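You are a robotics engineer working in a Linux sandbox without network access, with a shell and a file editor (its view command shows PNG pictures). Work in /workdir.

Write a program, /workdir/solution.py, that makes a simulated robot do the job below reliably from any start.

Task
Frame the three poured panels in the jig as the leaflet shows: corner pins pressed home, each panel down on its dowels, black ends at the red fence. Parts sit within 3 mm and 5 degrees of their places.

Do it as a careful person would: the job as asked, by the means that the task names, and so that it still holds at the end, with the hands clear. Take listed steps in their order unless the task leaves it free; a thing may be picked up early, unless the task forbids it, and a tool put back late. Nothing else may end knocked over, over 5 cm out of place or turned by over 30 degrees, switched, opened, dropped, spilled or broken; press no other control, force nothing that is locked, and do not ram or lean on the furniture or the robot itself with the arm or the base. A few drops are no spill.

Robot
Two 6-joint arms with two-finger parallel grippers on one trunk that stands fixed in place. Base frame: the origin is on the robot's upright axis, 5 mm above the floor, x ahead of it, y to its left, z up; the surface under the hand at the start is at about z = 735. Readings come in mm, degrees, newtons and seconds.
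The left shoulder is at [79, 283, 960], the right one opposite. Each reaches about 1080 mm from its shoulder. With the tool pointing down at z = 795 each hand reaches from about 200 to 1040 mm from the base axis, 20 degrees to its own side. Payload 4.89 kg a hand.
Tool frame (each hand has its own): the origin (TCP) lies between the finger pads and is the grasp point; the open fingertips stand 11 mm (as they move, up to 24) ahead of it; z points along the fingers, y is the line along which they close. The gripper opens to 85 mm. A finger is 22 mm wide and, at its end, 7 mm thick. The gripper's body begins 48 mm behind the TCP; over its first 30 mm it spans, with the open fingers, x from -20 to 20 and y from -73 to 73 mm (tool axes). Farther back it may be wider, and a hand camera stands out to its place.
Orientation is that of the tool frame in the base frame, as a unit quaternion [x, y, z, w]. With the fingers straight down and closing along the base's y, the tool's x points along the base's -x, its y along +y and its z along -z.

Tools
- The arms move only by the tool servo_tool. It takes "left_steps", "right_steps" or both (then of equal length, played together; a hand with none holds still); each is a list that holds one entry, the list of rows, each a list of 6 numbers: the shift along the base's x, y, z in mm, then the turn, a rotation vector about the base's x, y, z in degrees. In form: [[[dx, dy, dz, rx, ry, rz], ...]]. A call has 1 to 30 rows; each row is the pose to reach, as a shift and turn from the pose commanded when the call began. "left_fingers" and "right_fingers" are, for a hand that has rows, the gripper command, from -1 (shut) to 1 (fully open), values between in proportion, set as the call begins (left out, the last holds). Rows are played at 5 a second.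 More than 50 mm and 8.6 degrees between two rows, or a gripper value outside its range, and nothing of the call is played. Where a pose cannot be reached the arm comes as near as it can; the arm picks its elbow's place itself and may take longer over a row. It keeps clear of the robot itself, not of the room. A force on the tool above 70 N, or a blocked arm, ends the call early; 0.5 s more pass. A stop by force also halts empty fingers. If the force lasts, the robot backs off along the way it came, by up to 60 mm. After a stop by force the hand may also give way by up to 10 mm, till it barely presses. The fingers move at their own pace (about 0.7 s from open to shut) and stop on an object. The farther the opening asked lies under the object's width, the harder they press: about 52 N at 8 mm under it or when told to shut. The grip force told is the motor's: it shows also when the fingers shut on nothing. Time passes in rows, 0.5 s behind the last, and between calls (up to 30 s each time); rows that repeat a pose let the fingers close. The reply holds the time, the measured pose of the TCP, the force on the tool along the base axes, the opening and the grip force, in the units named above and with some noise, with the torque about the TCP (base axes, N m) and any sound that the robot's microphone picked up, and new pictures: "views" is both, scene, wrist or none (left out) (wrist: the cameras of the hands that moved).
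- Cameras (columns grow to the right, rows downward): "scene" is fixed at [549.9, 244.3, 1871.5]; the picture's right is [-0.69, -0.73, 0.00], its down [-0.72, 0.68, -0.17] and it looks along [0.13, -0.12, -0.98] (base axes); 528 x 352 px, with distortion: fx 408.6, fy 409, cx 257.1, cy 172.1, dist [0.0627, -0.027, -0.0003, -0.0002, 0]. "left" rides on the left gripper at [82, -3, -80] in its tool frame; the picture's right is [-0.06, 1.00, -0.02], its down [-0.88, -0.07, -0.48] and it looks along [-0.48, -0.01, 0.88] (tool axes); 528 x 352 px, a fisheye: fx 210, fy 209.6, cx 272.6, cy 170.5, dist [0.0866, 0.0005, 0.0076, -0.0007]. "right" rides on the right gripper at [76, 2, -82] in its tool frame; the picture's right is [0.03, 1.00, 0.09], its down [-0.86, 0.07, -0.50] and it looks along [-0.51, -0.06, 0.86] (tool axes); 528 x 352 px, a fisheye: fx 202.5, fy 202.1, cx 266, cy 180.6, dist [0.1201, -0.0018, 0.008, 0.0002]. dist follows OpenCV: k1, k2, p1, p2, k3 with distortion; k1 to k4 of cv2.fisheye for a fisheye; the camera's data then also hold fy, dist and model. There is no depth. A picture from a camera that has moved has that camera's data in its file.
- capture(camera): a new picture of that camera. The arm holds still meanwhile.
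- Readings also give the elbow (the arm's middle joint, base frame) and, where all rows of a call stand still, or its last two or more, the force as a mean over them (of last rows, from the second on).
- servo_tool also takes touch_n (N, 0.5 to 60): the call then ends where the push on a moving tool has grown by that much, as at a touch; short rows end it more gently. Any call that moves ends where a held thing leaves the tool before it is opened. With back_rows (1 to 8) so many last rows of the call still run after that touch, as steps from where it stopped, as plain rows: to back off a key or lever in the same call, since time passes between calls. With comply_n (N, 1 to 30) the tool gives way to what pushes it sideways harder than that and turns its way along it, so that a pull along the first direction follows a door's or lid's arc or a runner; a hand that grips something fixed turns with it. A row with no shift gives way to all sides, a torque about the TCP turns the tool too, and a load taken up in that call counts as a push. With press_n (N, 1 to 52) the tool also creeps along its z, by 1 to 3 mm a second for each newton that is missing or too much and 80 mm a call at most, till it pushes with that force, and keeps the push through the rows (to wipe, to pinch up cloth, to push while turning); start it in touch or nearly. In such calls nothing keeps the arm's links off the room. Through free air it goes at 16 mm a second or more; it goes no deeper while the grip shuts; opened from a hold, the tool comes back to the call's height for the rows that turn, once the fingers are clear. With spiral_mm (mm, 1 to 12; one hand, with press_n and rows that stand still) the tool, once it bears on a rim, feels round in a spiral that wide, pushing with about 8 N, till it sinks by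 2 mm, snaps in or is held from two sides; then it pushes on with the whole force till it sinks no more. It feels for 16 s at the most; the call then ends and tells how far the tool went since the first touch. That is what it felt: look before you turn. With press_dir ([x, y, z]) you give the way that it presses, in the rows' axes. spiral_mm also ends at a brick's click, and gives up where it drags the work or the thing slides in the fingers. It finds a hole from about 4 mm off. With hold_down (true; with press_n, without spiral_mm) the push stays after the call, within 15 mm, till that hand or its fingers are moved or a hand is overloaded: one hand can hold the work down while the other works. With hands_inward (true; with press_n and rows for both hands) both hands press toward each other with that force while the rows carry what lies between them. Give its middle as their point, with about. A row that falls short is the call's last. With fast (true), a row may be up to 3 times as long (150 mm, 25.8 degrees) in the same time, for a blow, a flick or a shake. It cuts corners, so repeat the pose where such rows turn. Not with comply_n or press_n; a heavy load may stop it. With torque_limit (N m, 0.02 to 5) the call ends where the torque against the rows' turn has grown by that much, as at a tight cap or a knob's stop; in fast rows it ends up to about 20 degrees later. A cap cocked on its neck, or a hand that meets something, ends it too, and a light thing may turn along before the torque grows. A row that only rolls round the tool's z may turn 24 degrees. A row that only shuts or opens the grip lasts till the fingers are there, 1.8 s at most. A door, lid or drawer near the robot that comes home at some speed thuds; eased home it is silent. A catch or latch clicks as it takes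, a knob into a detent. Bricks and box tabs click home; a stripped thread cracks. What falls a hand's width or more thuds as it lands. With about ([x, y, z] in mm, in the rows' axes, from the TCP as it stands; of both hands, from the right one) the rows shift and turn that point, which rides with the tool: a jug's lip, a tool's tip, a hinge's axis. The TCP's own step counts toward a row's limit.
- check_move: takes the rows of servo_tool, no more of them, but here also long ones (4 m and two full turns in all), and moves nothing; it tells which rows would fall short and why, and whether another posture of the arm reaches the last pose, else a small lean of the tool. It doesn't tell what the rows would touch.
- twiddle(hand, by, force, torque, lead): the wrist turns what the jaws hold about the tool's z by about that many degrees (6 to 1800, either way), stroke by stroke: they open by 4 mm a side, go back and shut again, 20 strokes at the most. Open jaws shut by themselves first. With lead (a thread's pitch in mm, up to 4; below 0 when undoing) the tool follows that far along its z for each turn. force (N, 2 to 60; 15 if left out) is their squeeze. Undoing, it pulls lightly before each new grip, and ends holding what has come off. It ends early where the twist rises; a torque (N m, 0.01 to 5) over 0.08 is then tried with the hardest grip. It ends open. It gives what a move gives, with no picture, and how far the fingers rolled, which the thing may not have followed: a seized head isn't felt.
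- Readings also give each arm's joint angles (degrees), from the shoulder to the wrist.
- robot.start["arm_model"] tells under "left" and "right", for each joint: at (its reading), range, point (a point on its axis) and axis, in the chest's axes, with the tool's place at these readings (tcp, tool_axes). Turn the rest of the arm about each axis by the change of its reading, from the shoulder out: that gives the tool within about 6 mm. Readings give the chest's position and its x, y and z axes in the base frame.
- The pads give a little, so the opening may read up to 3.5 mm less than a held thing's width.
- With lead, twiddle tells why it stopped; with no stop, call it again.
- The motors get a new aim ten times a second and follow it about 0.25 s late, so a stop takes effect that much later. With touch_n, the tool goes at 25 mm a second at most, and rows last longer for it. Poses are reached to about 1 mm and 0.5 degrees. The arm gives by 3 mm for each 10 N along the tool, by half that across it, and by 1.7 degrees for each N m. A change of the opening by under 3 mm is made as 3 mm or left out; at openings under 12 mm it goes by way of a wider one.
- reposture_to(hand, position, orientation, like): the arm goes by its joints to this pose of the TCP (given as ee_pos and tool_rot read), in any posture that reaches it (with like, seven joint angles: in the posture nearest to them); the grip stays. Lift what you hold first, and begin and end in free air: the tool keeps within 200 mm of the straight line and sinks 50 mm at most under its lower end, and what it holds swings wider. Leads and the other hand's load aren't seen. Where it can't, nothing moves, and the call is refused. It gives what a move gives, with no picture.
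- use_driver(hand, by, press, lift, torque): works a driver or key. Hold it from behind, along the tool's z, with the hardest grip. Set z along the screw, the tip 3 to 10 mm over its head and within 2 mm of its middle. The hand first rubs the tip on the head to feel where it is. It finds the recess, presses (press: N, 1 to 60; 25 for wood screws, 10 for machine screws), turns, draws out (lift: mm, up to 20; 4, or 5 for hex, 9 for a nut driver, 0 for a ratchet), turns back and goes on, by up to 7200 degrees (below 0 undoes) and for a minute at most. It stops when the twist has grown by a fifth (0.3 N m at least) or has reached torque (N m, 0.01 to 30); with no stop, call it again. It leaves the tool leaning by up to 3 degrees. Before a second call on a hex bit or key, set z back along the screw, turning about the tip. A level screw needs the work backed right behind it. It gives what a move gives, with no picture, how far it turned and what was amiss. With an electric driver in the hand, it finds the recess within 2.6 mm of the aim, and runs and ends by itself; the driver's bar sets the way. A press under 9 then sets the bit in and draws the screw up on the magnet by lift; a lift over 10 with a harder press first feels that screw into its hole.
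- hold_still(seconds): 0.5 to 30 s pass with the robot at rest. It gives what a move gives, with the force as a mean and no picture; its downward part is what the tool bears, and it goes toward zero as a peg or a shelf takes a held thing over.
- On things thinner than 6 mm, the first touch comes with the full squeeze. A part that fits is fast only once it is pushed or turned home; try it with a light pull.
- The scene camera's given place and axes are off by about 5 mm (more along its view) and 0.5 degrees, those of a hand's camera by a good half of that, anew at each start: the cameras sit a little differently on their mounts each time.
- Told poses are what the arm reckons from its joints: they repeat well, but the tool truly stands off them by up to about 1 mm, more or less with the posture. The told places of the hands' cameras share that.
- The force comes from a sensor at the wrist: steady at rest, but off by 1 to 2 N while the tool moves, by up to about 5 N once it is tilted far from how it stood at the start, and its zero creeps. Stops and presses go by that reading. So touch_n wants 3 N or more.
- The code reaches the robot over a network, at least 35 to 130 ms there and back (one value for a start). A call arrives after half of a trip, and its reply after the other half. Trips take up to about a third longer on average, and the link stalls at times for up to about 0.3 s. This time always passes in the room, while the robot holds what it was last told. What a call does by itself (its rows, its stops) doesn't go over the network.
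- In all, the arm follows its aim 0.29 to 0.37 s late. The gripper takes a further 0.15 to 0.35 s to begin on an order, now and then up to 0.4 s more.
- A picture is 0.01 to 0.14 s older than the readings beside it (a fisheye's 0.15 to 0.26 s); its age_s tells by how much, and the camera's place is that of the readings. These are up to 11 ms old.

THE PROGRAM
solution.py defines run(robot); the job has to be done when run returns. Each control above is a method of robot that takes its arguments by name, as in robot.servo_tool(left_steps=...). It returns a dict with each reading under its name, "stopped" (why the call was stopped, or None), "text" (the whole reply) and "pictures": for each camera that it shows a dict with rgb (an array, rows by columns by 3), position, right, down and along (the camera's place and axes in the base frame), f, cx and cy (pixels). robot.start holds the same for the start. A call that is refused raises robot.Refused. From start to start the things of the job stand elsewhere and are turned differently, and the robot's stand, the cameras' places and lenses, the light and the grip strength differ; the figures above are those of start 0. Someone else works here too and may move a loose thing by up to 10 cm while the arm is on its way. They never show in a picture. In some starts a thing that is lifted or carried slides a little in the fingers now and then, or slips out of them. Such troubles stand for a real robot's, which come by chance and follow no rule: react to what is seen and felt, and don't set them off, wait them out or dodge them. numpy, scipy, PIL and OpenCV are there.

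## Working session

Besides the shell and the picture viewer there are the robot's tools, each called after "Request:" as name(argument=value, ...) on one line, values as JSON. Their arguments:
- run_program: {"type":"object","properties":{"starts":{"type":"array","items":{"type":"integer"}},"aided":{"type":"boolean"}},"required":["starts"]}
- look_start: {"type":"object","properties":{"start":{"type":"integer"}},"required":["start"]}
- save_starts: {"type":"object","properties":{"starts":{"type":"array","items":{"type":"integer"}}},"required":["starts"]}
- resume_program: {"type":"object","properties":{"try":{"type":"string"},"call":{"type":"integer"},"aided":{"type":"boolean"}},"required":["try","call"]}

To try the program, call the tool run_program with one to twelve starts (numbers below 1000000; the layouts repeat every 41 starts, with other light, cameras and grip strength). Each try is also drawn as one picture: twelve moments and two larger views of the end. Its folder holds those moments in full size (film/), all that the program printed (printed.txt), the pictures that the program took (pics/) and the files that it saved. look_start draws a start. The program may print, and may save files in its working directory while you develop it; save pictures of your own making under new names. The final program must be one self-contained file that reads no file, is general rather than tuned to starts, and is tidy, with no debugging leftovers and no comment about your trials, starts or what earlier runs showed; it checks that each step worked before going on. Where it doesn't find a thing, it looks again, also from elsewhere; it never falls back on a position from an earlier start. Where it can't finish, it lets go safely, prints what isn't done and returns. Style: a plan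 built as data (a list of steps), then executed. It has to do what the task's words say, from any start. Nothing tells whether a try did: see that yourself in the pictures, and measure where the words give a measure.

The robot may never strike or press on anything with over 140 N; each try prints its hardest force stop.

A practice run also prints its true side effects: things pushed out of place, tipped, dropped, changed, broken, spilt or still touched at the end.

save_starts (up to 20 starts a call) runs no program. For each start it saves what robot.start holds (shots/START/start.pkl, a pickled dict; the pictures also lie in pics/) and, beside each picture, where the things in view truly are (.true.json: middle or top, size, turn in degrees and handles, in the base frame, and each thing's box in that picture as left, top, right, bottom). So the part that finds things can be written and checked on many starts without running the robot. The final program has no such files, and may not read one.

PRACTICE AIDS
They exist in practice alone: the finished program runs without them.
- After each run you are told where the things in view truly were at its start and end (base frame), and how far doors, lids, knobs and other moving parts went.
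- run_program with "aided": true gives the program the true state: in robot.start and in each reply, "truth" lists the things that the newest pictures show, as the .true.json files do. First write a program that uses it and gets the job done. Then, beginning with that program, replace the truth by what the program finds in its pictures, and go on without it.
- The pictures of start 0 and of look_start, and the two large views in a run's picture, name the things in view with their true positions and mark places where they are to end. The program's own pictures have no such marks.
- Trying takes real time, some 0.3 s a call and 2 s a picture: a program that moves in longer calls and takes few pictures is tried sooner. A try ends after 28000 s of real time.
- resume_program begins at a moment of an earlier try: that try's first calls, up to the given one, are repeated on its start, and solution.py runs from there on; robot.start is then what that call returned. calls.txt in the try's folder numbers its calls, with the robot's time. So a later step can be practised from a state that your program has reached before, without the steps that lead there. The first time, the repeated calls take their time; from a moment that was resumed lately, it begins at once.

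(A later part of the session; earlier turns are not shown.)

```bash
cd /workdir && wc -l src/*.py hook.py && cat src/a_geom.py src/b_view.py src/c_fit.py
```

```text
   75 src/a_geom.py
   96 src/b_view.py
  222 src/c_fit.py
  273 src/d_find.py
  131 src/e_arm.py
  285 src/f_bench.py
  339 src/g_job.py
   30 hook.py
 1451 total
import itertools
from dataclasses import dataclass, field
from functools import cached_property

import cv2
import numpy as np
from scipy import ndimage
from scipy.spatial.transform import Rotation

UP = np.array([0.0, 0.0, 1.0])


# ---------------------------------------------------------------- poses (4 x 4, mm and degrees)

def unit(v):
    v = np.asarray(v, float)
    return v / np.maximum(np.linalg.norm(v, axis=-1, keepdims=True), 1e-9)


def wrap(angle):
    return (angle + 180.0) % 360.0 - 180.0


def heading(v):
    return np.degrees(np.arctan2(v[1], v[0]))


def level(angle):
    """The level unit vector with this heading."""
    return np.array([np.cos(np.radians(angle)), np.sin(np.radians(angle)), 0.0])


def angle_between(a, b):
    return np.degrees(np.arccos(np.clip(unit(a) @ unit(b), -1, 1)))


def turn(vector):
    return Rotation.from_rotvec(np.asarray(vector, float), degrees=True).as_matrix()


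def turn_of(matrix):
    return Rotation.from_matrix(matrix[:3, :3]).as_rotvec(degrees=True)


def pose(place=(0, 0, 0), axes=np.eye(3)):
    result = np.eye(4)
    result[:3, :3], result[:3, 3] = axes, place
    return result


def flat_pose(place, yaw):
    return pose(place, turn(UP * yaw))


def inverse(T):
    return pose(-T[:3, :3].T @ T[:3, 3], T[:3, :3].T)


def apply(T, points):
    return np.asarray(points, float) @ T[:3, :3].T + T[:3, 3]


def shifted(T, by):
    return pose(T[:3, 3] + by, T[:3, :3])


def swing(a, b):
    """The shortest turn that takes direction a to direction b, as a rotation vector."""
    return unit(np.cross(a, b)) * angle_between(a, b)


def tool_axes(yaw, pitch=0.0):
    """Fingers down, the camera's side toward yaw; a pitch points the fingers toward that side."""
    x = level(yaw)
    return np.column_stack([x, np.cross(-UP, x), -UP]) @ turn([0, pitch, 0])


# ---------------------------------------------------------------- pictures

def tip_length(opening):
    """How far the fingertips stand ahead of the TCP."""
    return float(np.interp(opening, [0, 12, 20, 40, 60, 72, 85], [23.7, 24.3, 24.1, 22.4, 18.7, 15.5, 10.8]))


def hand_outline(opening):
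    """Boxes in the tool frame that cover what the gripper hides from its camera."""
    tip, half = tip_length(opening), opening / 2
    boxes = [((-38, -40, -130), (38, 40, -72)), ((-21, -75, -80), (21, 75, -46))]
    for side in (-1, 1):
        boxes += [((-13, side * (half - 2.5), tip - 45), (13, side * (half + 11), tip + 2.5)),
                  ((-16, side * (half - 2.5), tip - 65), (16, side * (half + 34), tip - 36)),
                  ((-21, side * (half / 2 - 6), -60), (21, side * (half + 36), tip - 42))]
    return np.sort(np.array(boxes, float), axis=1)


def ray_hits(start, end, boxes):
    """Which of the lines from start to end pass through one of the boxes."""
    way = (end - start)[..., None, :]
    way = np.where(abs(way) < 1e-9, 1e-9, way)
    low, high = ((boxes[:, i] - start[..., None, :]) / way for i in (0, 1))
    enter, leave = np.minimum(low, high).max(-1), np.maximum(low, high).min(-1)
    return ((leave > np.maximum(enter, 0)) & (enter < 1)).any(-1)


def sample(image, pixels):
    """Interpolated values at an array of (column, row)."""
    pixels = np.asarray(pixels, np.float32)
    if not pixels.size:
        return np.zeros(pixels.shape[:-1] + image.shape[2:], np.float32)
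    values = cv2.remap(image, pixels.reshape(len(pixels), -1, 2), None, cv2.INTER_LINEAR)
    return values.reshape(pixels.shape[:-1] + image.shape[2:])


class View:
    """One picture, with its lens, the camera's pose and the gripper that stands in front of it."""

    def __init__(self, picture, tool=None, opening=85.0, mount_error=np.eye(4)):
        self.rgb = cv2.GaussianBlur(np.asarray(picture["rgb"], np.float32), (0, 0), 0.6)
        self.light = 255 * (self.rgb / 255) ** 1.8
        self.focal = np.array([picture["f"], picture.get("fy", picture["f"])])
        self.centre = np.array([picture["cx"], picture["cy"]])
        self.dist = np.asarray(picture.get("dist", np.zeros(5)), float)
        self.fisheye = picture.get("model") == "fisheye"
        axes = np.column_stack([picture["right"], picture["down"], picture["along"]])
        self.told = pose(picture["position"], Rotation.from_matrix(axes).as_matrix())
        self.pose = self.told @ mount_error
        self.tool, self.opening = tool, opening

    @property
    def eye(self):
        return self.pose[:3, 3]

    def radius(self, angle):
        """Distance from the picture's centre, in focal lengths, of a ray at this angle (radians)."""
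        k = self.dist
        if self.fisheye:
            t = np.minimum(angle, 1.7)
            return t * np.polyval([k[3], k[2], k[1], k[0], 1], t * t)
        t = np.tan(np.minimum(angle, 0.95))
        return t * np.polyval([k[4], k[1], k[0], 1], t * t)

    def project(self, points, camera=None):
        """Columns and rows of points of the room."""
        p = apply(inverse(self.pose if camera is None else camera), points)
        r = np.maximum(np.hypot(p[..., 0], p[..., 1]), 1e-9)
        return p[..., :2] * (self.radius(np.arctan2(r, p[..., 2])) / r)[..., None] * self.focal + self.centre

    def rays(self, pixels):
        """Directions in the room of the rays through these pixels."""
        xy = (np.asarray(pixels, float) - self.centre) / self.focal
        angles = np.linspace(0, 1.7 if self.fisheye else 0.95, 400)
        angle = np.interp(np.linalg.norm(xy, axis=-1, keepdims=True), self.radius(angles), angles)
        return np.concatenate([unit(xy) * np.sin(angle), np.cos(angle)], -1) @ self.pose[:3, :3].T

    @cached_property
    def clear(self):
        """1 where the picture shows the room, 0 at its rim and on the gripper."""
        rows, columns = self.rgb.shape[:2]
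        pixels = np.stack(np.meshgrid(np.arange(0.5, columns, 2), np.arange(0.5, rows, 2)), -1)
        free = np.ones(pixels.shape[:2], bool)
        if self.fisheye:
            free &= np.linalg.norm(pixels - self.centre, axis=-1) < 0.46 * columns
        if self.tool is not None:
            into_tool = inverse(self.tool)
            far = apply(into_tool, self.eye + 400 * self.rays(pixels))
            free &= ~ray_hits(far, apply(into_tool, self.eye), hand_outline(self.opening))
        free[:2] = free[-2:] = free[:, :2] = free[:, -2:] = False
        return cv2.resize(free.astype(np.float32), (columns, rows))

    def shows(self, points):
        return sample(self.clear, self.project(points)) > 0.9


# ---------------------------------------------------------------- the kit's shapes, fitted to edges

TOP, FOOT, RIM = range(3)


def mirrored(low, high, axes="x"):
    """A box and its mirror images."""
    signs = itertools.product(*[(1, -1) if axis in axes else (1,) for axis in "xyz"])
    return [(np.multiply(low, sign), np.multiply(high, sign)) for sign in signs]


class Shape:
    """A part made of boxes and drilled holes, with points along its level edges."""

    def __init__(self, boxes, holes=(), scale=1.0):
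        self.boxes = np.sort(np.array(boxes, float), axis=1) * scale
        self.holes = np.array(holes, float).reshape(-1, 3) * scale
        self.low, self.high = self.boxes[:, 0].min(0), self.boxes[:, 1].max(0)
        rows = [(*(hole + HOLE_RADIUS * scale * level(a)), *level(a), RIM, 0)
                for hole in self.holes for a in range(0, 360, 30)]
        for (low, high), axis, side in itertools.product(self.boxes, (0, 1), (-1, 1)):
            outward, along = np.eye(3)[axis] * side, np.eye(3)[1 - axis]
            for t in np.linspace(low @ along + 2.5, high @ along - 2.5, max(2, int((high - low) @ along / 4))):
                point = t * along + abs(outward) * (high if side > 0 else low)
                for kind, z, rise in ((TOP, high[2], low[2] - high[2]), (FOOT, low[2], high[2] - low[2])):
                    if self.distance(point + 0.3 * outward + (z + 0.3 * np.sign(rise)) * UP) > 0.1:
                        rows.append((*(point + (z - BEVEL * (kind == TOP)) * UP), *outward, kind, rise))
        rows = np.array(rows)
        self.points, self.outward, self.kind, self.rise = rows[:, :3], rows[:, 3:6], rows[:, 6], rows[:, 7]

    def distance(self, points):
        """Distance of points from the part; below zero inside it."""
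        points = np.asarray(points)[..., None, :]
        beyond = np.maximum(self.boxes[:, 0] - points, points - self.boxes[:, 1])
        return (np.linalg.norm(np.maximum(beyond, 0), axis=-1) + np.minimum(beyond.max(-1), 0)).min(-1)

    def covers(self, x, y):
        return np.any([(x > low[0]) & (x <= high[0]) & (y > low[1]) & (y <= high[1]) for low, high in self.boxes], 0)

    def outline(self, eye, pixel):
        """Edge points in sight of the eye, the ways outward and along, and how brightness changes outward.

        Light comes from above, so sides and holes are darker than tops and than the ground."""
        sight = eye - self.points
        facing = (sight * self.outward).sum(1)
        narrow = abs(self.rise) * facing / (sight ** 2).sum(1) < 4 * pixel
        keep = np.where(facing > 0, ~((self.kind == TOP) & narrow), self.kind != FOOT)
        keep &= ~ray_hits(self.points + 0.3 * self.outward + (0.3 + BEVEL) * UP, eye, self.boxes)
        rising = np.where(self.kind == TOP, -1.0 * (facing > 0), 1.0)
        return self.points[keep], self.outward[keep], np.cross(UP, self.outward[keep]), rising[keep]


# The kit at its nominal size; the actual size is measured on the jig. The jig's origin is the middle
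# of its plate's top, with the red fence toward -y. A part's origin is the middle of its underside,
# with x along it; a long bar's ledge lies toward +y, a panel's black end toward -x.
BEVEL, HOLE_RADIUS = 0.5, 2.9
KIT = {
    "jig": dict(boxes=[((-149, -116, -12.3), (149, 116, 0)), ((-60, -113.8, 0), (60, -102.8, 6)),
                       *mirrored((96, 102.8, 0), (146.7, 113.8, 6), "xy"),
                       *mirrored((136, 62.8, 0), (146.7, 102.8, 6), "xy"),
                       *mirrored((70.3, 38.5, 0), (100.3, 49.6, 5.8), "xy")]),
    "long bar": dict(boxes=[((-112.3, -26, 0), (112.3, -4.2, 18)), ((-111, -4.2, 0), (111, 26.3, 7)),
                            *mirrored((112.3, -26, 0), (135, -4.2, 9))],
                     holes=[(-124, -15, 8.5), (124, -15, 8.5)]),
    "short bar": dict(boxes=[((-79.5, -10.9, 0), (79.5, 10.9, 18)), *mirrored((79.5, -10.9, 9), (102, 10.9, 18))],
                      holes=[(-91, 0, 17.5), (91, 0, 17.5)]),
    "panel": dict(boxes=[((-70, -25, 0), (70, 25, 18))]),
}


class PinShape:
    """A corner pin: its origin is the middle of its head, and x runs toward its tip."""

    def __init__(self, scale):
        self.half_head, self.radius, self.tip, self.shank = np.array([4.2, 6.5, 19.8, 2.7]) * scale
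        self.low = np.array([-self.half_head, -self.radius, -self.radius])
        self.high = np.array([self.tip, self.radius, self.radius])
        self.boxes = np.array([[self.low, -self.low],
                               [(0, -self.shank, -self.shank), (self.tip, self.shank, self.shank)]])
        self.solids = np.array([[(x, *(high[1] * level(angle)[:2])) for x in (low[0], high[0])
                                 for angle in range(0, 360, 20)] for low, high in self.boxes])

    def distance(self, points):
        x, r = points[..., 0], np.hypot(points[..., 1], points[..., 2])
        return np.minimum(np.maximum(abs(x) - self.half_head, r - self.radius),
                          np.maximum(np.maximum(x - self.tip, -x), r - self.shank))

    def outline(self, eye, pixel):
        """As Shape.outline: the pin's silhouette against the lighter ground."""
        axis, sight = np.eye(3)[0], unit(eye)
        side = unit(np.cross(axis, sight))
        rows = [(x * axis + sign * r * side, sign * side, axis) for sign in (-1, 1)
                for r, stretch in ((self.radius, np.linspace(-0.7, 0.7, 6) * self.half_head),
                                   (self.shank, np.linspace(0.4, 0.9, 10) * self.tip)) for x in stretch]
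        for x, r, end in ((-self.half_head, self.radius, -1), (self.half_head, self.radius, 1),
                          (self.tip, self.shank - 0.5, 1)):
            for angle in np.arange(0, 2 * np.pi, 1 / r):
                radial = np.array([0, np.cos(angle), np.sin(angle)])
                if (radial @ sight) * end * (eye[0] - x) < 0 and abs(radial @ side) < 0.85:
                    rows.append((x * axis + r * radial, unit(radial + end * axis), np.cross(axis, radial)))
        points, outward, along = (np.array(column) for column in zip(*rows))
        beside = (points + 1.5 * outward)[:, None] + np.arange(-20, 20, 1.5)[:, None] * unit(eye - points)[:, None]
        keep = self.distance(beside).min(1) > 0.3
        return points[keep], outward[keep], along[keep], np.ones(keep.sum())


class Edges:
    """The edges of a posed shape that a picture can show, and the picture's contrast across them."""

    STEP = 0.25

    def __init__(self, view, camera, shape, T, reach, blockers):
        eye = camera[:3, 3]
        points, outward, along, rising = shape.outline(apply(np.linalg.inv(T), eye), 1 / view.focal[0])
        keep = sample(view.clear, view.project(apply(T, points), camera)) > 0.9
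        for other in blockers:
            into = inverse(other.pose)
            beside = apply(into @ T, points + 1.5 * outward + BEVEL * UP * np.where(rising > 0, 4, -1)[:, None])
            keep &= ~ray_hits(beside, apply(into, eye), other.shape.boxes)
        self.points, rising = points[keep], rising[keep, None]

        def seen(shift):
            return view.project(apply(T, self.points + shift), camera)

        self.at = seen(0.0)
        along = unit(seen(0.1 * along[keep]) - self.at)
        self.across = along[:, ::-1] * (1, -1)
        self.across *= np.sign(((seen(0.1 * outward[keep]) - self.at) * self.across).sum(1))[:, None]
        self.offsets = np.arange(-reach, reach + 0.01, self.STEP)
        across, along = self.across[:, None], along[:, None]
        line = self.at[:, None] + self.offsets[:, None] * across
        image = view.light[..., 2:].copy() if isinstance(shape, PinShape) else view.light   # brass is dark in blue
        outer, inner = (sum(sample(image, line + side * across + k * along) for k in (-1, 0, 1)) / 3
                        for side in (0.7, -0.7))
        step = outer - inner
        contrast = np.where(rising == 0, np.sqrt((step ** 2).mean(-1)), rising * step.mean(-1))
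        self.contrast = contrast / (2 * outer.mean((1, 2))[:, None] + 14)

    def peaks(self):
        """Where the contrast peaks, in pixels across each edge, and how far to trust that."""
        top = self.contrast.max(1, keepdims=True)
        best = self.offsets[self.contrast.argmax(1)]
        share = np.maximum(self.contrast - 0.8 * top, 0) * (abs(self.offsets - best[:, None]) < 1.5)
        offset = (share * self.offsets).sum(1) / (share.sum(1) + 1e-9)
        return offset, np.clip((top[:, 0] - 0.03) / 0.07, 0, 1) * (abs(best) < self.offsets[-1])


@dataclass
class Fit:
    x: np.ndarray           # the parameters found
    support: float          # share of the edges in sight that the pictures confirm
    count: int              # number of edge points in sight


def fit_edges(shape, views, placing, spread, search=0.0, blockers=()):
    """Fit parameters so that the shape's edges lie on those in the pictures.

    placing(x, view) gives the camera's and the shape's pose; spread is how far each parameter is
    expected to be off. The first three are scanned over search mm before all are refined."""
    spread = np.asarray(spread, float)
    x = np.zeros(len(spread))

    def linearise(reach):
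        edges, slopes = [], []
        for view in views:
            camera, T = placing(x, view)
            found = Edges(view, camera, shape, T, reach, blockers)
            moved = [placing(x + 0.01 * axis, view) for axis in np.eye(len(x))]
            slopes.append(np.stack([((view.project(apply(T, found.points), camera) - found.at)
                                     * found.across).sum(1) / 0.01 for camera, T in moved], 1))
            edges.append(found)
        return edges, np.concatenate(slopes)

    def peaks(edges):
        return (np.concatenate(column) for column in zip(*(found.peaks() for found in edges)))

    if np.any(search):
        reach = np.ceil(2.5 * np.max(search))
        edges, slope = linearise(reach)
        if len(slope):
            contrast = np.tanh(np.maximum(np.concatenate([found.contrast for found in edges]), 0) / 0.15)
            trials = np.array(list(itertools.product(np.linspace(-1, 1, 15), repeat=3))) * search
            trials[:, 2] = np.degrees(trials[:, 2] / shape.high[0])
            index = np.rint((trials @ slope[:, :3].T + reach) / Edges.STEP).astype(int)
            gain = contrast[np.arange(len(slope)), index.clip(0, contrast.shape[1] - 1)].sum(1)
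            x[:3] = trials[np.argmax(gain - 0.3 * ((trials / spread[:3]) ** 2).sum(1))]
    for reach in (4, 3, 2, 2):
        edges, slope = linearise(reach)
        offset, trust = peaks(edges)
        step = np.zeros(len(x))
        for _ in range(6):
            weight = trust / (1 + ((offset - slope @ step) / (reach / 4)) ** 2)
            step = np.linalg.solve(slope.T @ (weight[:, None] * slope) + np.diag(spread ** -2),
                                   slope.T @ (weight * offset) - x / spread ** 2)
        x = x + step
    confirmed = trust * (abs(offset - slope @ step) < 0.8)
    return Fit(x, confirmed.sum() / max(len(confirmed), 30), len(confirmed))


def nudged(T, x):
    """A pose moved in its own axes by x, y, yaw, z, roll and pitch."""
    return T @ pose((x[0], x[1], x[3]), turn((x[4], x[5], x[2])))


def fit_pose(shape, T, views, spread, search=0.0, blockers=()):
    fit = fit_edges(shape, views, lambda x, view: (view.pose, nudged(T, x)), spread, search, blockers)
    return nudged(T, fit.x), fit


def fit_jig_and_mount(T, scale, views, search=0.0):
    """The jig's pose, the kit's size and the error of the camera's mount, from pictures of the jig."""
    def unpack(x):
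        return nudged(T, [*x[:4], 0, 0]), scale + x[4] / 100, pose(x[5:8], turn(x[8:]))

    def placing(x, view):
        jig, size, mount_error = unpack(x)
        return view.told @ mount_error, jig @ np.diag([size, size, size, 1])

    fit = fit_edges(Shape(**KIT["jig"]), views, placing, [10, 10, 5, 10, 5, 3, 3, 3, 0.5, 0.5, 0.5], search)
    return (*unpack(fit.x), fit)
```

```bash
cd /workdir && cat src/d_find.py
```

```text
# ---------------------------------------------------------------- finding things by their colours

# Hue ranges in the plane of log(red / green) and log(blue / green), and the least strength of each.
HUES = {"green": (170, 240, 0.2), "teal": (150, 184, 0.25), "purple": (45, 90, 0.2),
        "pink": (-8, 40, 0.2), "red": (-24, 12, 0.35), "wood": (-100, -4, 0.1)}
PANEL_COLOURS = ("teal", "pink", "purple")


def ramp(value, low, high):
    return np.clip((value - low) / (high - low), 0, 1)


def median(tints):
    return np.median(tints.real) + 1j * np.median(tints.imag)


class Chart:
    """A picture redrawn as if seen square onto the x-y plane of a pose."""

    def __init__(self, view, T, half, step):
        self.pose, self.step, self.eye = T, step, view.eye
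        marks = np.arange(-(half // step), half // step + 1) * step
        self.points = apply(T, np.stack(np.meshgrid(marks, marks, [0.0]), -1)[:, :, 0])
        pixels = view.project(self.points)
        self.rgb, self.seen = sample(view.rgb, pixels), sample(view.clear, pixels) > 0.9
        red, green, blue = np.log(self.rgb + 6).transpose(2, 0, 1)
        self.tint = (red - green) + 1j * (blue - green)
        self.peak = np.percentile(view.rgb.max(-1), 97) + 1
        self.brightness = self.rgb.max(-1) / self.peak

    def colour(self, name):
        low, high, strength = HUES[name]
        inside = (high - low) / 2 - abs(wrap(np.angle(self.tint, deg=True) - (low + high) / 2))
        return self.seen * ramp(inside, -3, 3) * ramp(abs(self.tint), strength, 1.6 * strength)

    def white(self):
        return self.seen * ramp(abs(self.tint), 0.3, 0.15) * ramp(self.brightness, 0.45, 0.75)

    def brown(self):
        """Grows with how red and dark wood is: the bars stand out from the pale boards."""
        redness = ramp(np.angle(self.tint, deg=True), -85, -25)
        darkness = ramp(self.rgb[..., 1] / self.peak, 0.9, 0.3)
        warm = np.maximum(self.colour("wood"), self.seen * (self.tint.real > 0.1 + 4 * abs(self.tint.imag)))
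        return warm * (0.7 * redness + 0.3 * darkness)

    def painted(self):
        """What is neither wood nor mat."""
        mat, lightness = self.colour("green") > 0.5, np.log(self.brightness + 0.03)
        if not mat.any():
            return self.seen * (1 - self.colour("wood"))
        odd = np.hypot(abs(self.tint - median(self.tint[mat])) / 0.3, (lightness - np.median(lightness[mat])) / 0.7)
        return self.seen * ramp(odd, 0.7, 1.2) * (1 - self.colour("wood"))

    def small_spots(self, values):
        """How far the values rise above their surroundings, leaving out whatever is long or wide."""
        values, reach = cv2.GaussianBlur(np.float32(values), (0, 0), 0.7), int(30 / self.step)
        strokes = [cv2.ellipse(np.zeros((2 * reach + 1,) * 2, np.uint8), (reach, reach), (reach, 0), angle, 0, 360, 1)
                   for angle in range(0, 180, 10)]
        return self.seen * (values - np.max([cv2.morphologyEx(values, cv2.MORPH_OPEN, s) for s in strokes], 0))

    def brass(self):
        yellow = np.maximum(self.tint.real / 2 - self.tint.imag, 0.25)
        return ramp(self.small_spots(yellow), 0.03, 0.35)

    def glints(self):
        return ramp(self.small_spots(np.log(self.rgb[..., 0] + 40)), 0.12, 0.4) * self.colour("wood")

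    def silhouette(self, solids):
        """The part of a level chart that these convex solids cover."""
        mask = np.zeros(self.seen.shape, np.uint8)
        for corners in solids:
            sight = corners - self.eye
            marks = self.eye + sight * (self.pose[2, 3] - self.eye[2]) / sight[:, 2:] - self.points[0, 0]
            cv2.fillConvexPoly(mask, cv2.convexHull(np.int32(marks[:, :2] / self.step * 16)), 1, shift=4)
        return mask.astype(bool)

    def on_mat(self):
        green = ndimage.binary_opening((self.colour("green") > 0.9) & (self.tint.real < -0.3), iterations=3)
        hull = np.zeros(green.shape, np.uint8)
        if green.any():
            cv2.fillConvexPoly(hull, cv2.convexHull(cv2.findNonZero(np.uint8(green))), 1)
        return hull


def matches(chart, zones, yaws, apart, rate=lambda means: means.prod(0)):
    """Poses and scores of a pattern on the chart, the best first.

    The pattern's zones are each a map over the chart and a test of x and y; rate scores their means."""
    marks = np.arange(-(240 // chart.step), 240 // chart.step + 1) * chart.step
    grid = marks + 1j * marks[:, None]
    best, best_yaw = np.zeros((2, *chart.seen.shape))
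    for yaw in yaws:
        local, means = grid * np.exp(-1j * np.radians(yaw)), []
        for values, test in zones:
            zone = test(local.real, local.imag)
            used = abs(marks) <= abs(marks[zone.any(0) | zone.any(1)]).max()
            kernel = np.float32(zone[used][:, used] / zone.sum())
            means.append(cv2.filter2D(np.float32(values), -1, kernel, borderType=cv2.BORDER_CONSTANT))
        score = rate(np.array(means))
        best_yaw[score > best] = yaw
        best = np.maximum(best, score)
    while best.max() > 1e-4:
        at = np.unravel_index(best.argmax(), best.shape)
        yield pose(chart.points[at], chart.pose[:3, :3] @ turn(UP * best_yaw[at])), best[at]
        best[np.linalg.norm(chart.points - chart.points[at], axis=-1) < apart] = 0


def box(half_x, low_y, high_y, middle_x=0.0):
    return lambda x, y: (abs(x - middle_x) < half_x) & (y > low_y) & (y < high_y)


def round_jig(x, y):
    return box(175, -135, 140)(x, y) & ~box(148, -110, 115)(x, y)


def spot_jig(views, middle, half):
    """Likely poses of the jig: a white plate with a red fence along one side."""
    charts = [Chart(view, pose(middle), half, 5) for view in views]
    white = np.max([chart.white() for chart in charts], 0)
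    red = np.max([chart.colour("red") for chart in charts], 0)
    green = np.max([chart.colour("green") for chart in charts], 0)
    zones = [(white, box(135, -95, 105)), (white, box(135, -95, 105)), (red, box(60, -120, -97)),
             (green, round_jig)]
    return matches(charts[0], zones, range(0, 360, 5), 100)


def spot_filled_jig(view, middle):
    """Likely poses of the jig when parts may cover its plate."""
    chart = Chart(view, pose(middle), 340, 4)
    green = chart.colour("green")
    zones = [(1 - green, box(140, -110, 110)), (chart.colour("red"), box(60, -120, -97)), (green, round_jig)]
    return matches(chart, zones, range(0, 360, 3), 20)


def spot_leaflet(views, jig):
    """Likely poses of the leaflet's foot: a long edge between the mat and white paper with print on it."""
    charts = [Chart(view, pose(jig[:3, 3] - 12 * UP), 650, 5) for view in views]
    off_jig = (abs(apply(inverse(jig), charts[0].points)[..., :2]) > (170, 135)).any(-1)
    white = np.max([chart.white() for chart in charts], 0) * off_jig
    green = np.max([chart.colour("green") for chart in charts], 0)
    ink = np.max([chart.colour("purple") for chart in charts], 0)
    zones = [(green, box(200, -20, -2)), (1 - green, box(200, 2, 20)), (white, box(200, 2, 50)),
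             (ndimage.maximum_filter(ink, 25), box(200, 30, 150))]
    return ((foot, score) for foot, score in matches(charts[0], zones, range(0, 360, 3), 120)
            if apply(inverse(foot), jig[:3, 3])[1] < -120)


def card_on(foot):
    """The plane of the leaflet, which leans back from its foot."""
    return foot @ pose(axes=turn([60, 0, 0]))


def read_leaflet(view, foot):
    """The panels' colours from left to right in the drawing from above, and where that drawing is."""
    chart = Chart(view, card_on(foot) @ pose((80, 130, 0)), 210, 3)
    paper = chart.seen & (chart.brightness >= np.percentile(chart.brightness, 80))
    chart.tint -= median(chart.tint[paper])
    dark = ramp(chart.brightness / np.median(chart.brightness[paper]), 0.75, 0.5) * (1 - chart.colour("green"))
    readings = []
    for order in itertools.permutations(PANEL_COLOURS):
        zones = [(chart.colour(name), box(9, -18, 26, x)) for name, x in zip(order, (-31, 0, 31))]
        zones += [(dark, box(58, 30, 44)), (dark, box(58, -44, -30))]
        T, score = next(matches(chart, zones, (-3, 0, 3), 50), (chart.pose, 0.0))
        readings.append((score, order, T[:3, 3]))
    (second, _, _), (score, order, place) = sorted(readings, key=lambda reading: reading[0])[-2:]
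    trace("leaflet", order, score, second)
    return (order, place) if score > max(0.04, 3 * second) else (None, None)


def searched(charts, half):
    """Where to search: the charts' middle, and in a wide search only on the mat."""
    near = (abs(charts[0].points - charts[0].pose[:3, 3]) <= half).all(-1)
    return near & np.any([chart.on_mat() for chart in charts], 0) if half > 150 else near


def spot_blocks(views, kind, shape, middle, half):
    """Likely poses of bars or panels lying at the height of middle: patches that stand out on all four sides."""
    rise = 0.75 * shape.high[2]
    charts = [Chart(view, pose(middle + rise * UP), half + shape.high[0], 2.5) for view in views]
    seen = np.sum([chart.seen for chart in charts], 0)
    values = np.sum([chart.painted() if kind == "panel" else chart.brown() for chart in charts], 0) / (seen + 1e-6)
    (length, width), body = shape.high[:2], shape.boxes[0, 1, 0]
    tests = [lambda x, y: shape.covers(x, y), box(body, width + 3, width + 11), box(body, -width - 11, -width - 3),
             box(5, -width, width, length + 8), box(5, -width, width, -length - 8)]
    allowed = searched(charts, half)
    found = matches(charts[0], [(values, test) for test in tests], range(0, 360 if kind == "long bar" else 180, 3),
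                    width + 12, lambda means: allowed * np.maximum(means[0] - means[1:], 0).prod(0) ** 0.25)
    return ((shifted(T, -rise * UP), score) for T, score in found)


def measure_block(kind, shape, T, views, search, blockers=()):
    """The pose of a bar or panel near T, which may lie askew, and how well the pictures bear it out."""
    fits = []
    for roll in (0, 17, -17) if kind == "short bar" else (0, 8, -8):
        fits.append(fit_pose(shape, nudged(T, [0, 0, 0, 0, roll, 0]), views, [12, 8, 4, 5, 6, 2], search, blockers))
        if not 0.3 < fits[0][1].support < 0.75:
            break
    T, fit = max(fits, key=lambda found: found[1].support)
    mark = max(paint(shape, T, views).values()) / 0.12 if kind == "panel" else holes_seen(shape, T, views)
    return T, fit.support * (0.4 + 0.6 * min(mark, 1))


def holes_seen(shape, T, views):
    """How plainly (0 to 1) a bar shows its drilled holes."""
    rings = apply(T, shape.holes[:, None] + np.array([0 * UP, *(7 * level(angle) for angle in range(0, 360, 45))]))
    shades = np.concatenate([sample(view.rgb, view.project(rings))[view.shows(rings).all(1)] for view in views])
    if not len(shades):
        return 0.5
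    return ramp(shades[:, 0, 0] / (np.median(shades[:, 1:, 0], 1) + 1), 0.92, 0.75).mean()


def faces(shape, T, views):
    """Charts of a panel's top, and x along the panel for each of their points (NaN off the panel)."""
    charts = [Chart(view, T @ pose(shape.high[2] * UP), shape.high[0] - 4, 2) for view in views]
    x, y, _ = apply(inverse(T), charts[0].points).transpose(2, 0, 1)
    return charts, np.where(abs(y) < shape.high[1] - 5, x, np.nan)


def paint(shape, T, views):
    """The share of a panel's top that each colour takes."""
    charts, x = faces(shape, T, views)
    return {name: max(chart.colour(name)[np.isfinite(x)].mean() for chart in charts) for name in PANEL_COLOURS}


def end_shades(shape, T, views):
    """How light and vivid a panel's two ends look, each in the picture that shows it with the least glare."""
    charts, x = faces(shape, T, views)
    shades = [np.where(chart.seen, chart.brightness + 2 * np.ptp(chart.rgb, axis=-1) / chart.peak, 3)
              for chart in charts]
    return np.array([min(np.percentile(shade[end * x > 0.72 * shape.high[0]], 30) for shade in shades)
                     for end in (-1, 1)])


def spot_pins(views, middle, half):
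    """Likely places of pins at about the height of middle."""
    charts = [Chart(view, pose(middle), half + 50, 2) for view in views]
    brass = np.array([cv2.GaussianBlur(chart.brass(), (0, 0), 1.2) for chart in charts])
    values = (brass.max(0) + brass.mean(0)) / 2
    zones = [(values, lambda x, y: np.hypot(x, y) < 8), (values, lambda x, y: abs(np.hypot(x, y) - 35) < 15)]
    return matches(charts[0], zones, [0], 19, lambda means: searched(charts, half) * (means[0] - 1.5 * means[1]))


def measure_pin(shape, place, views):
    """The pose of the pin whose outline best covers the brass near this place, and how well it does."""
    charts = [Chart(view, pose(place), 50, 0.8) for view in views]
    maps = [np.maximum(chart.brass(), chart.glints()) for chart in charts]

    def placed(x):
        return pose(x[:3], turn(UP * x[3]) @ turn([0, x[4], 0]))

    def outlines(x):
        solids = shape.solids[:1] if x[4] == 90 else shape.solids       # a standing pin may hide its shank
        return [chart.silhouette(apply(placed(x), solids)) for chart in charts]

    def gain(x):
        return sum((values[inside] - 0.45).sum() for values, inside in zip(maps, outlines(x)))

    def climb(x, steps):
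        best, ways = gain(x), np.diag([1, 1, 1.5, 5, 4])[:3 if abs(x[4]) == 90 else 5]
        for step, way, sign in itertools.product(steps, ways, (-1, 1)):
            trial = x + step * way * sign
            if (trial[4] == x[4] or abs(trial[4]) < 22) and (value := gain(trial)) > best:
                x, best = trial, value
        return x

    guesses = [np.r_[place - 4 * level(yaw), yaw, 0] for yaw in range(0, 360, 40)]
    guesses += [np.r_[place + rise * UP, 0, pitch] for rise, pitch in ((0, 90), (18, 90), (0, -90))]
    x = climb(max((climb(guess, (3, 3, 2)) for guess in guesses), key=gain), (2, 1, 1, 1, 0.5, 0.5))
    quality = [values[inside].mean() - values[ndimage.binary_dilation(inside, iterations=8) & ~inside].mean()
               for values, inside in zip(maps, outlines(x)) if inside.any()]
    return placed(x), np.sum(quality) / len(views)
```

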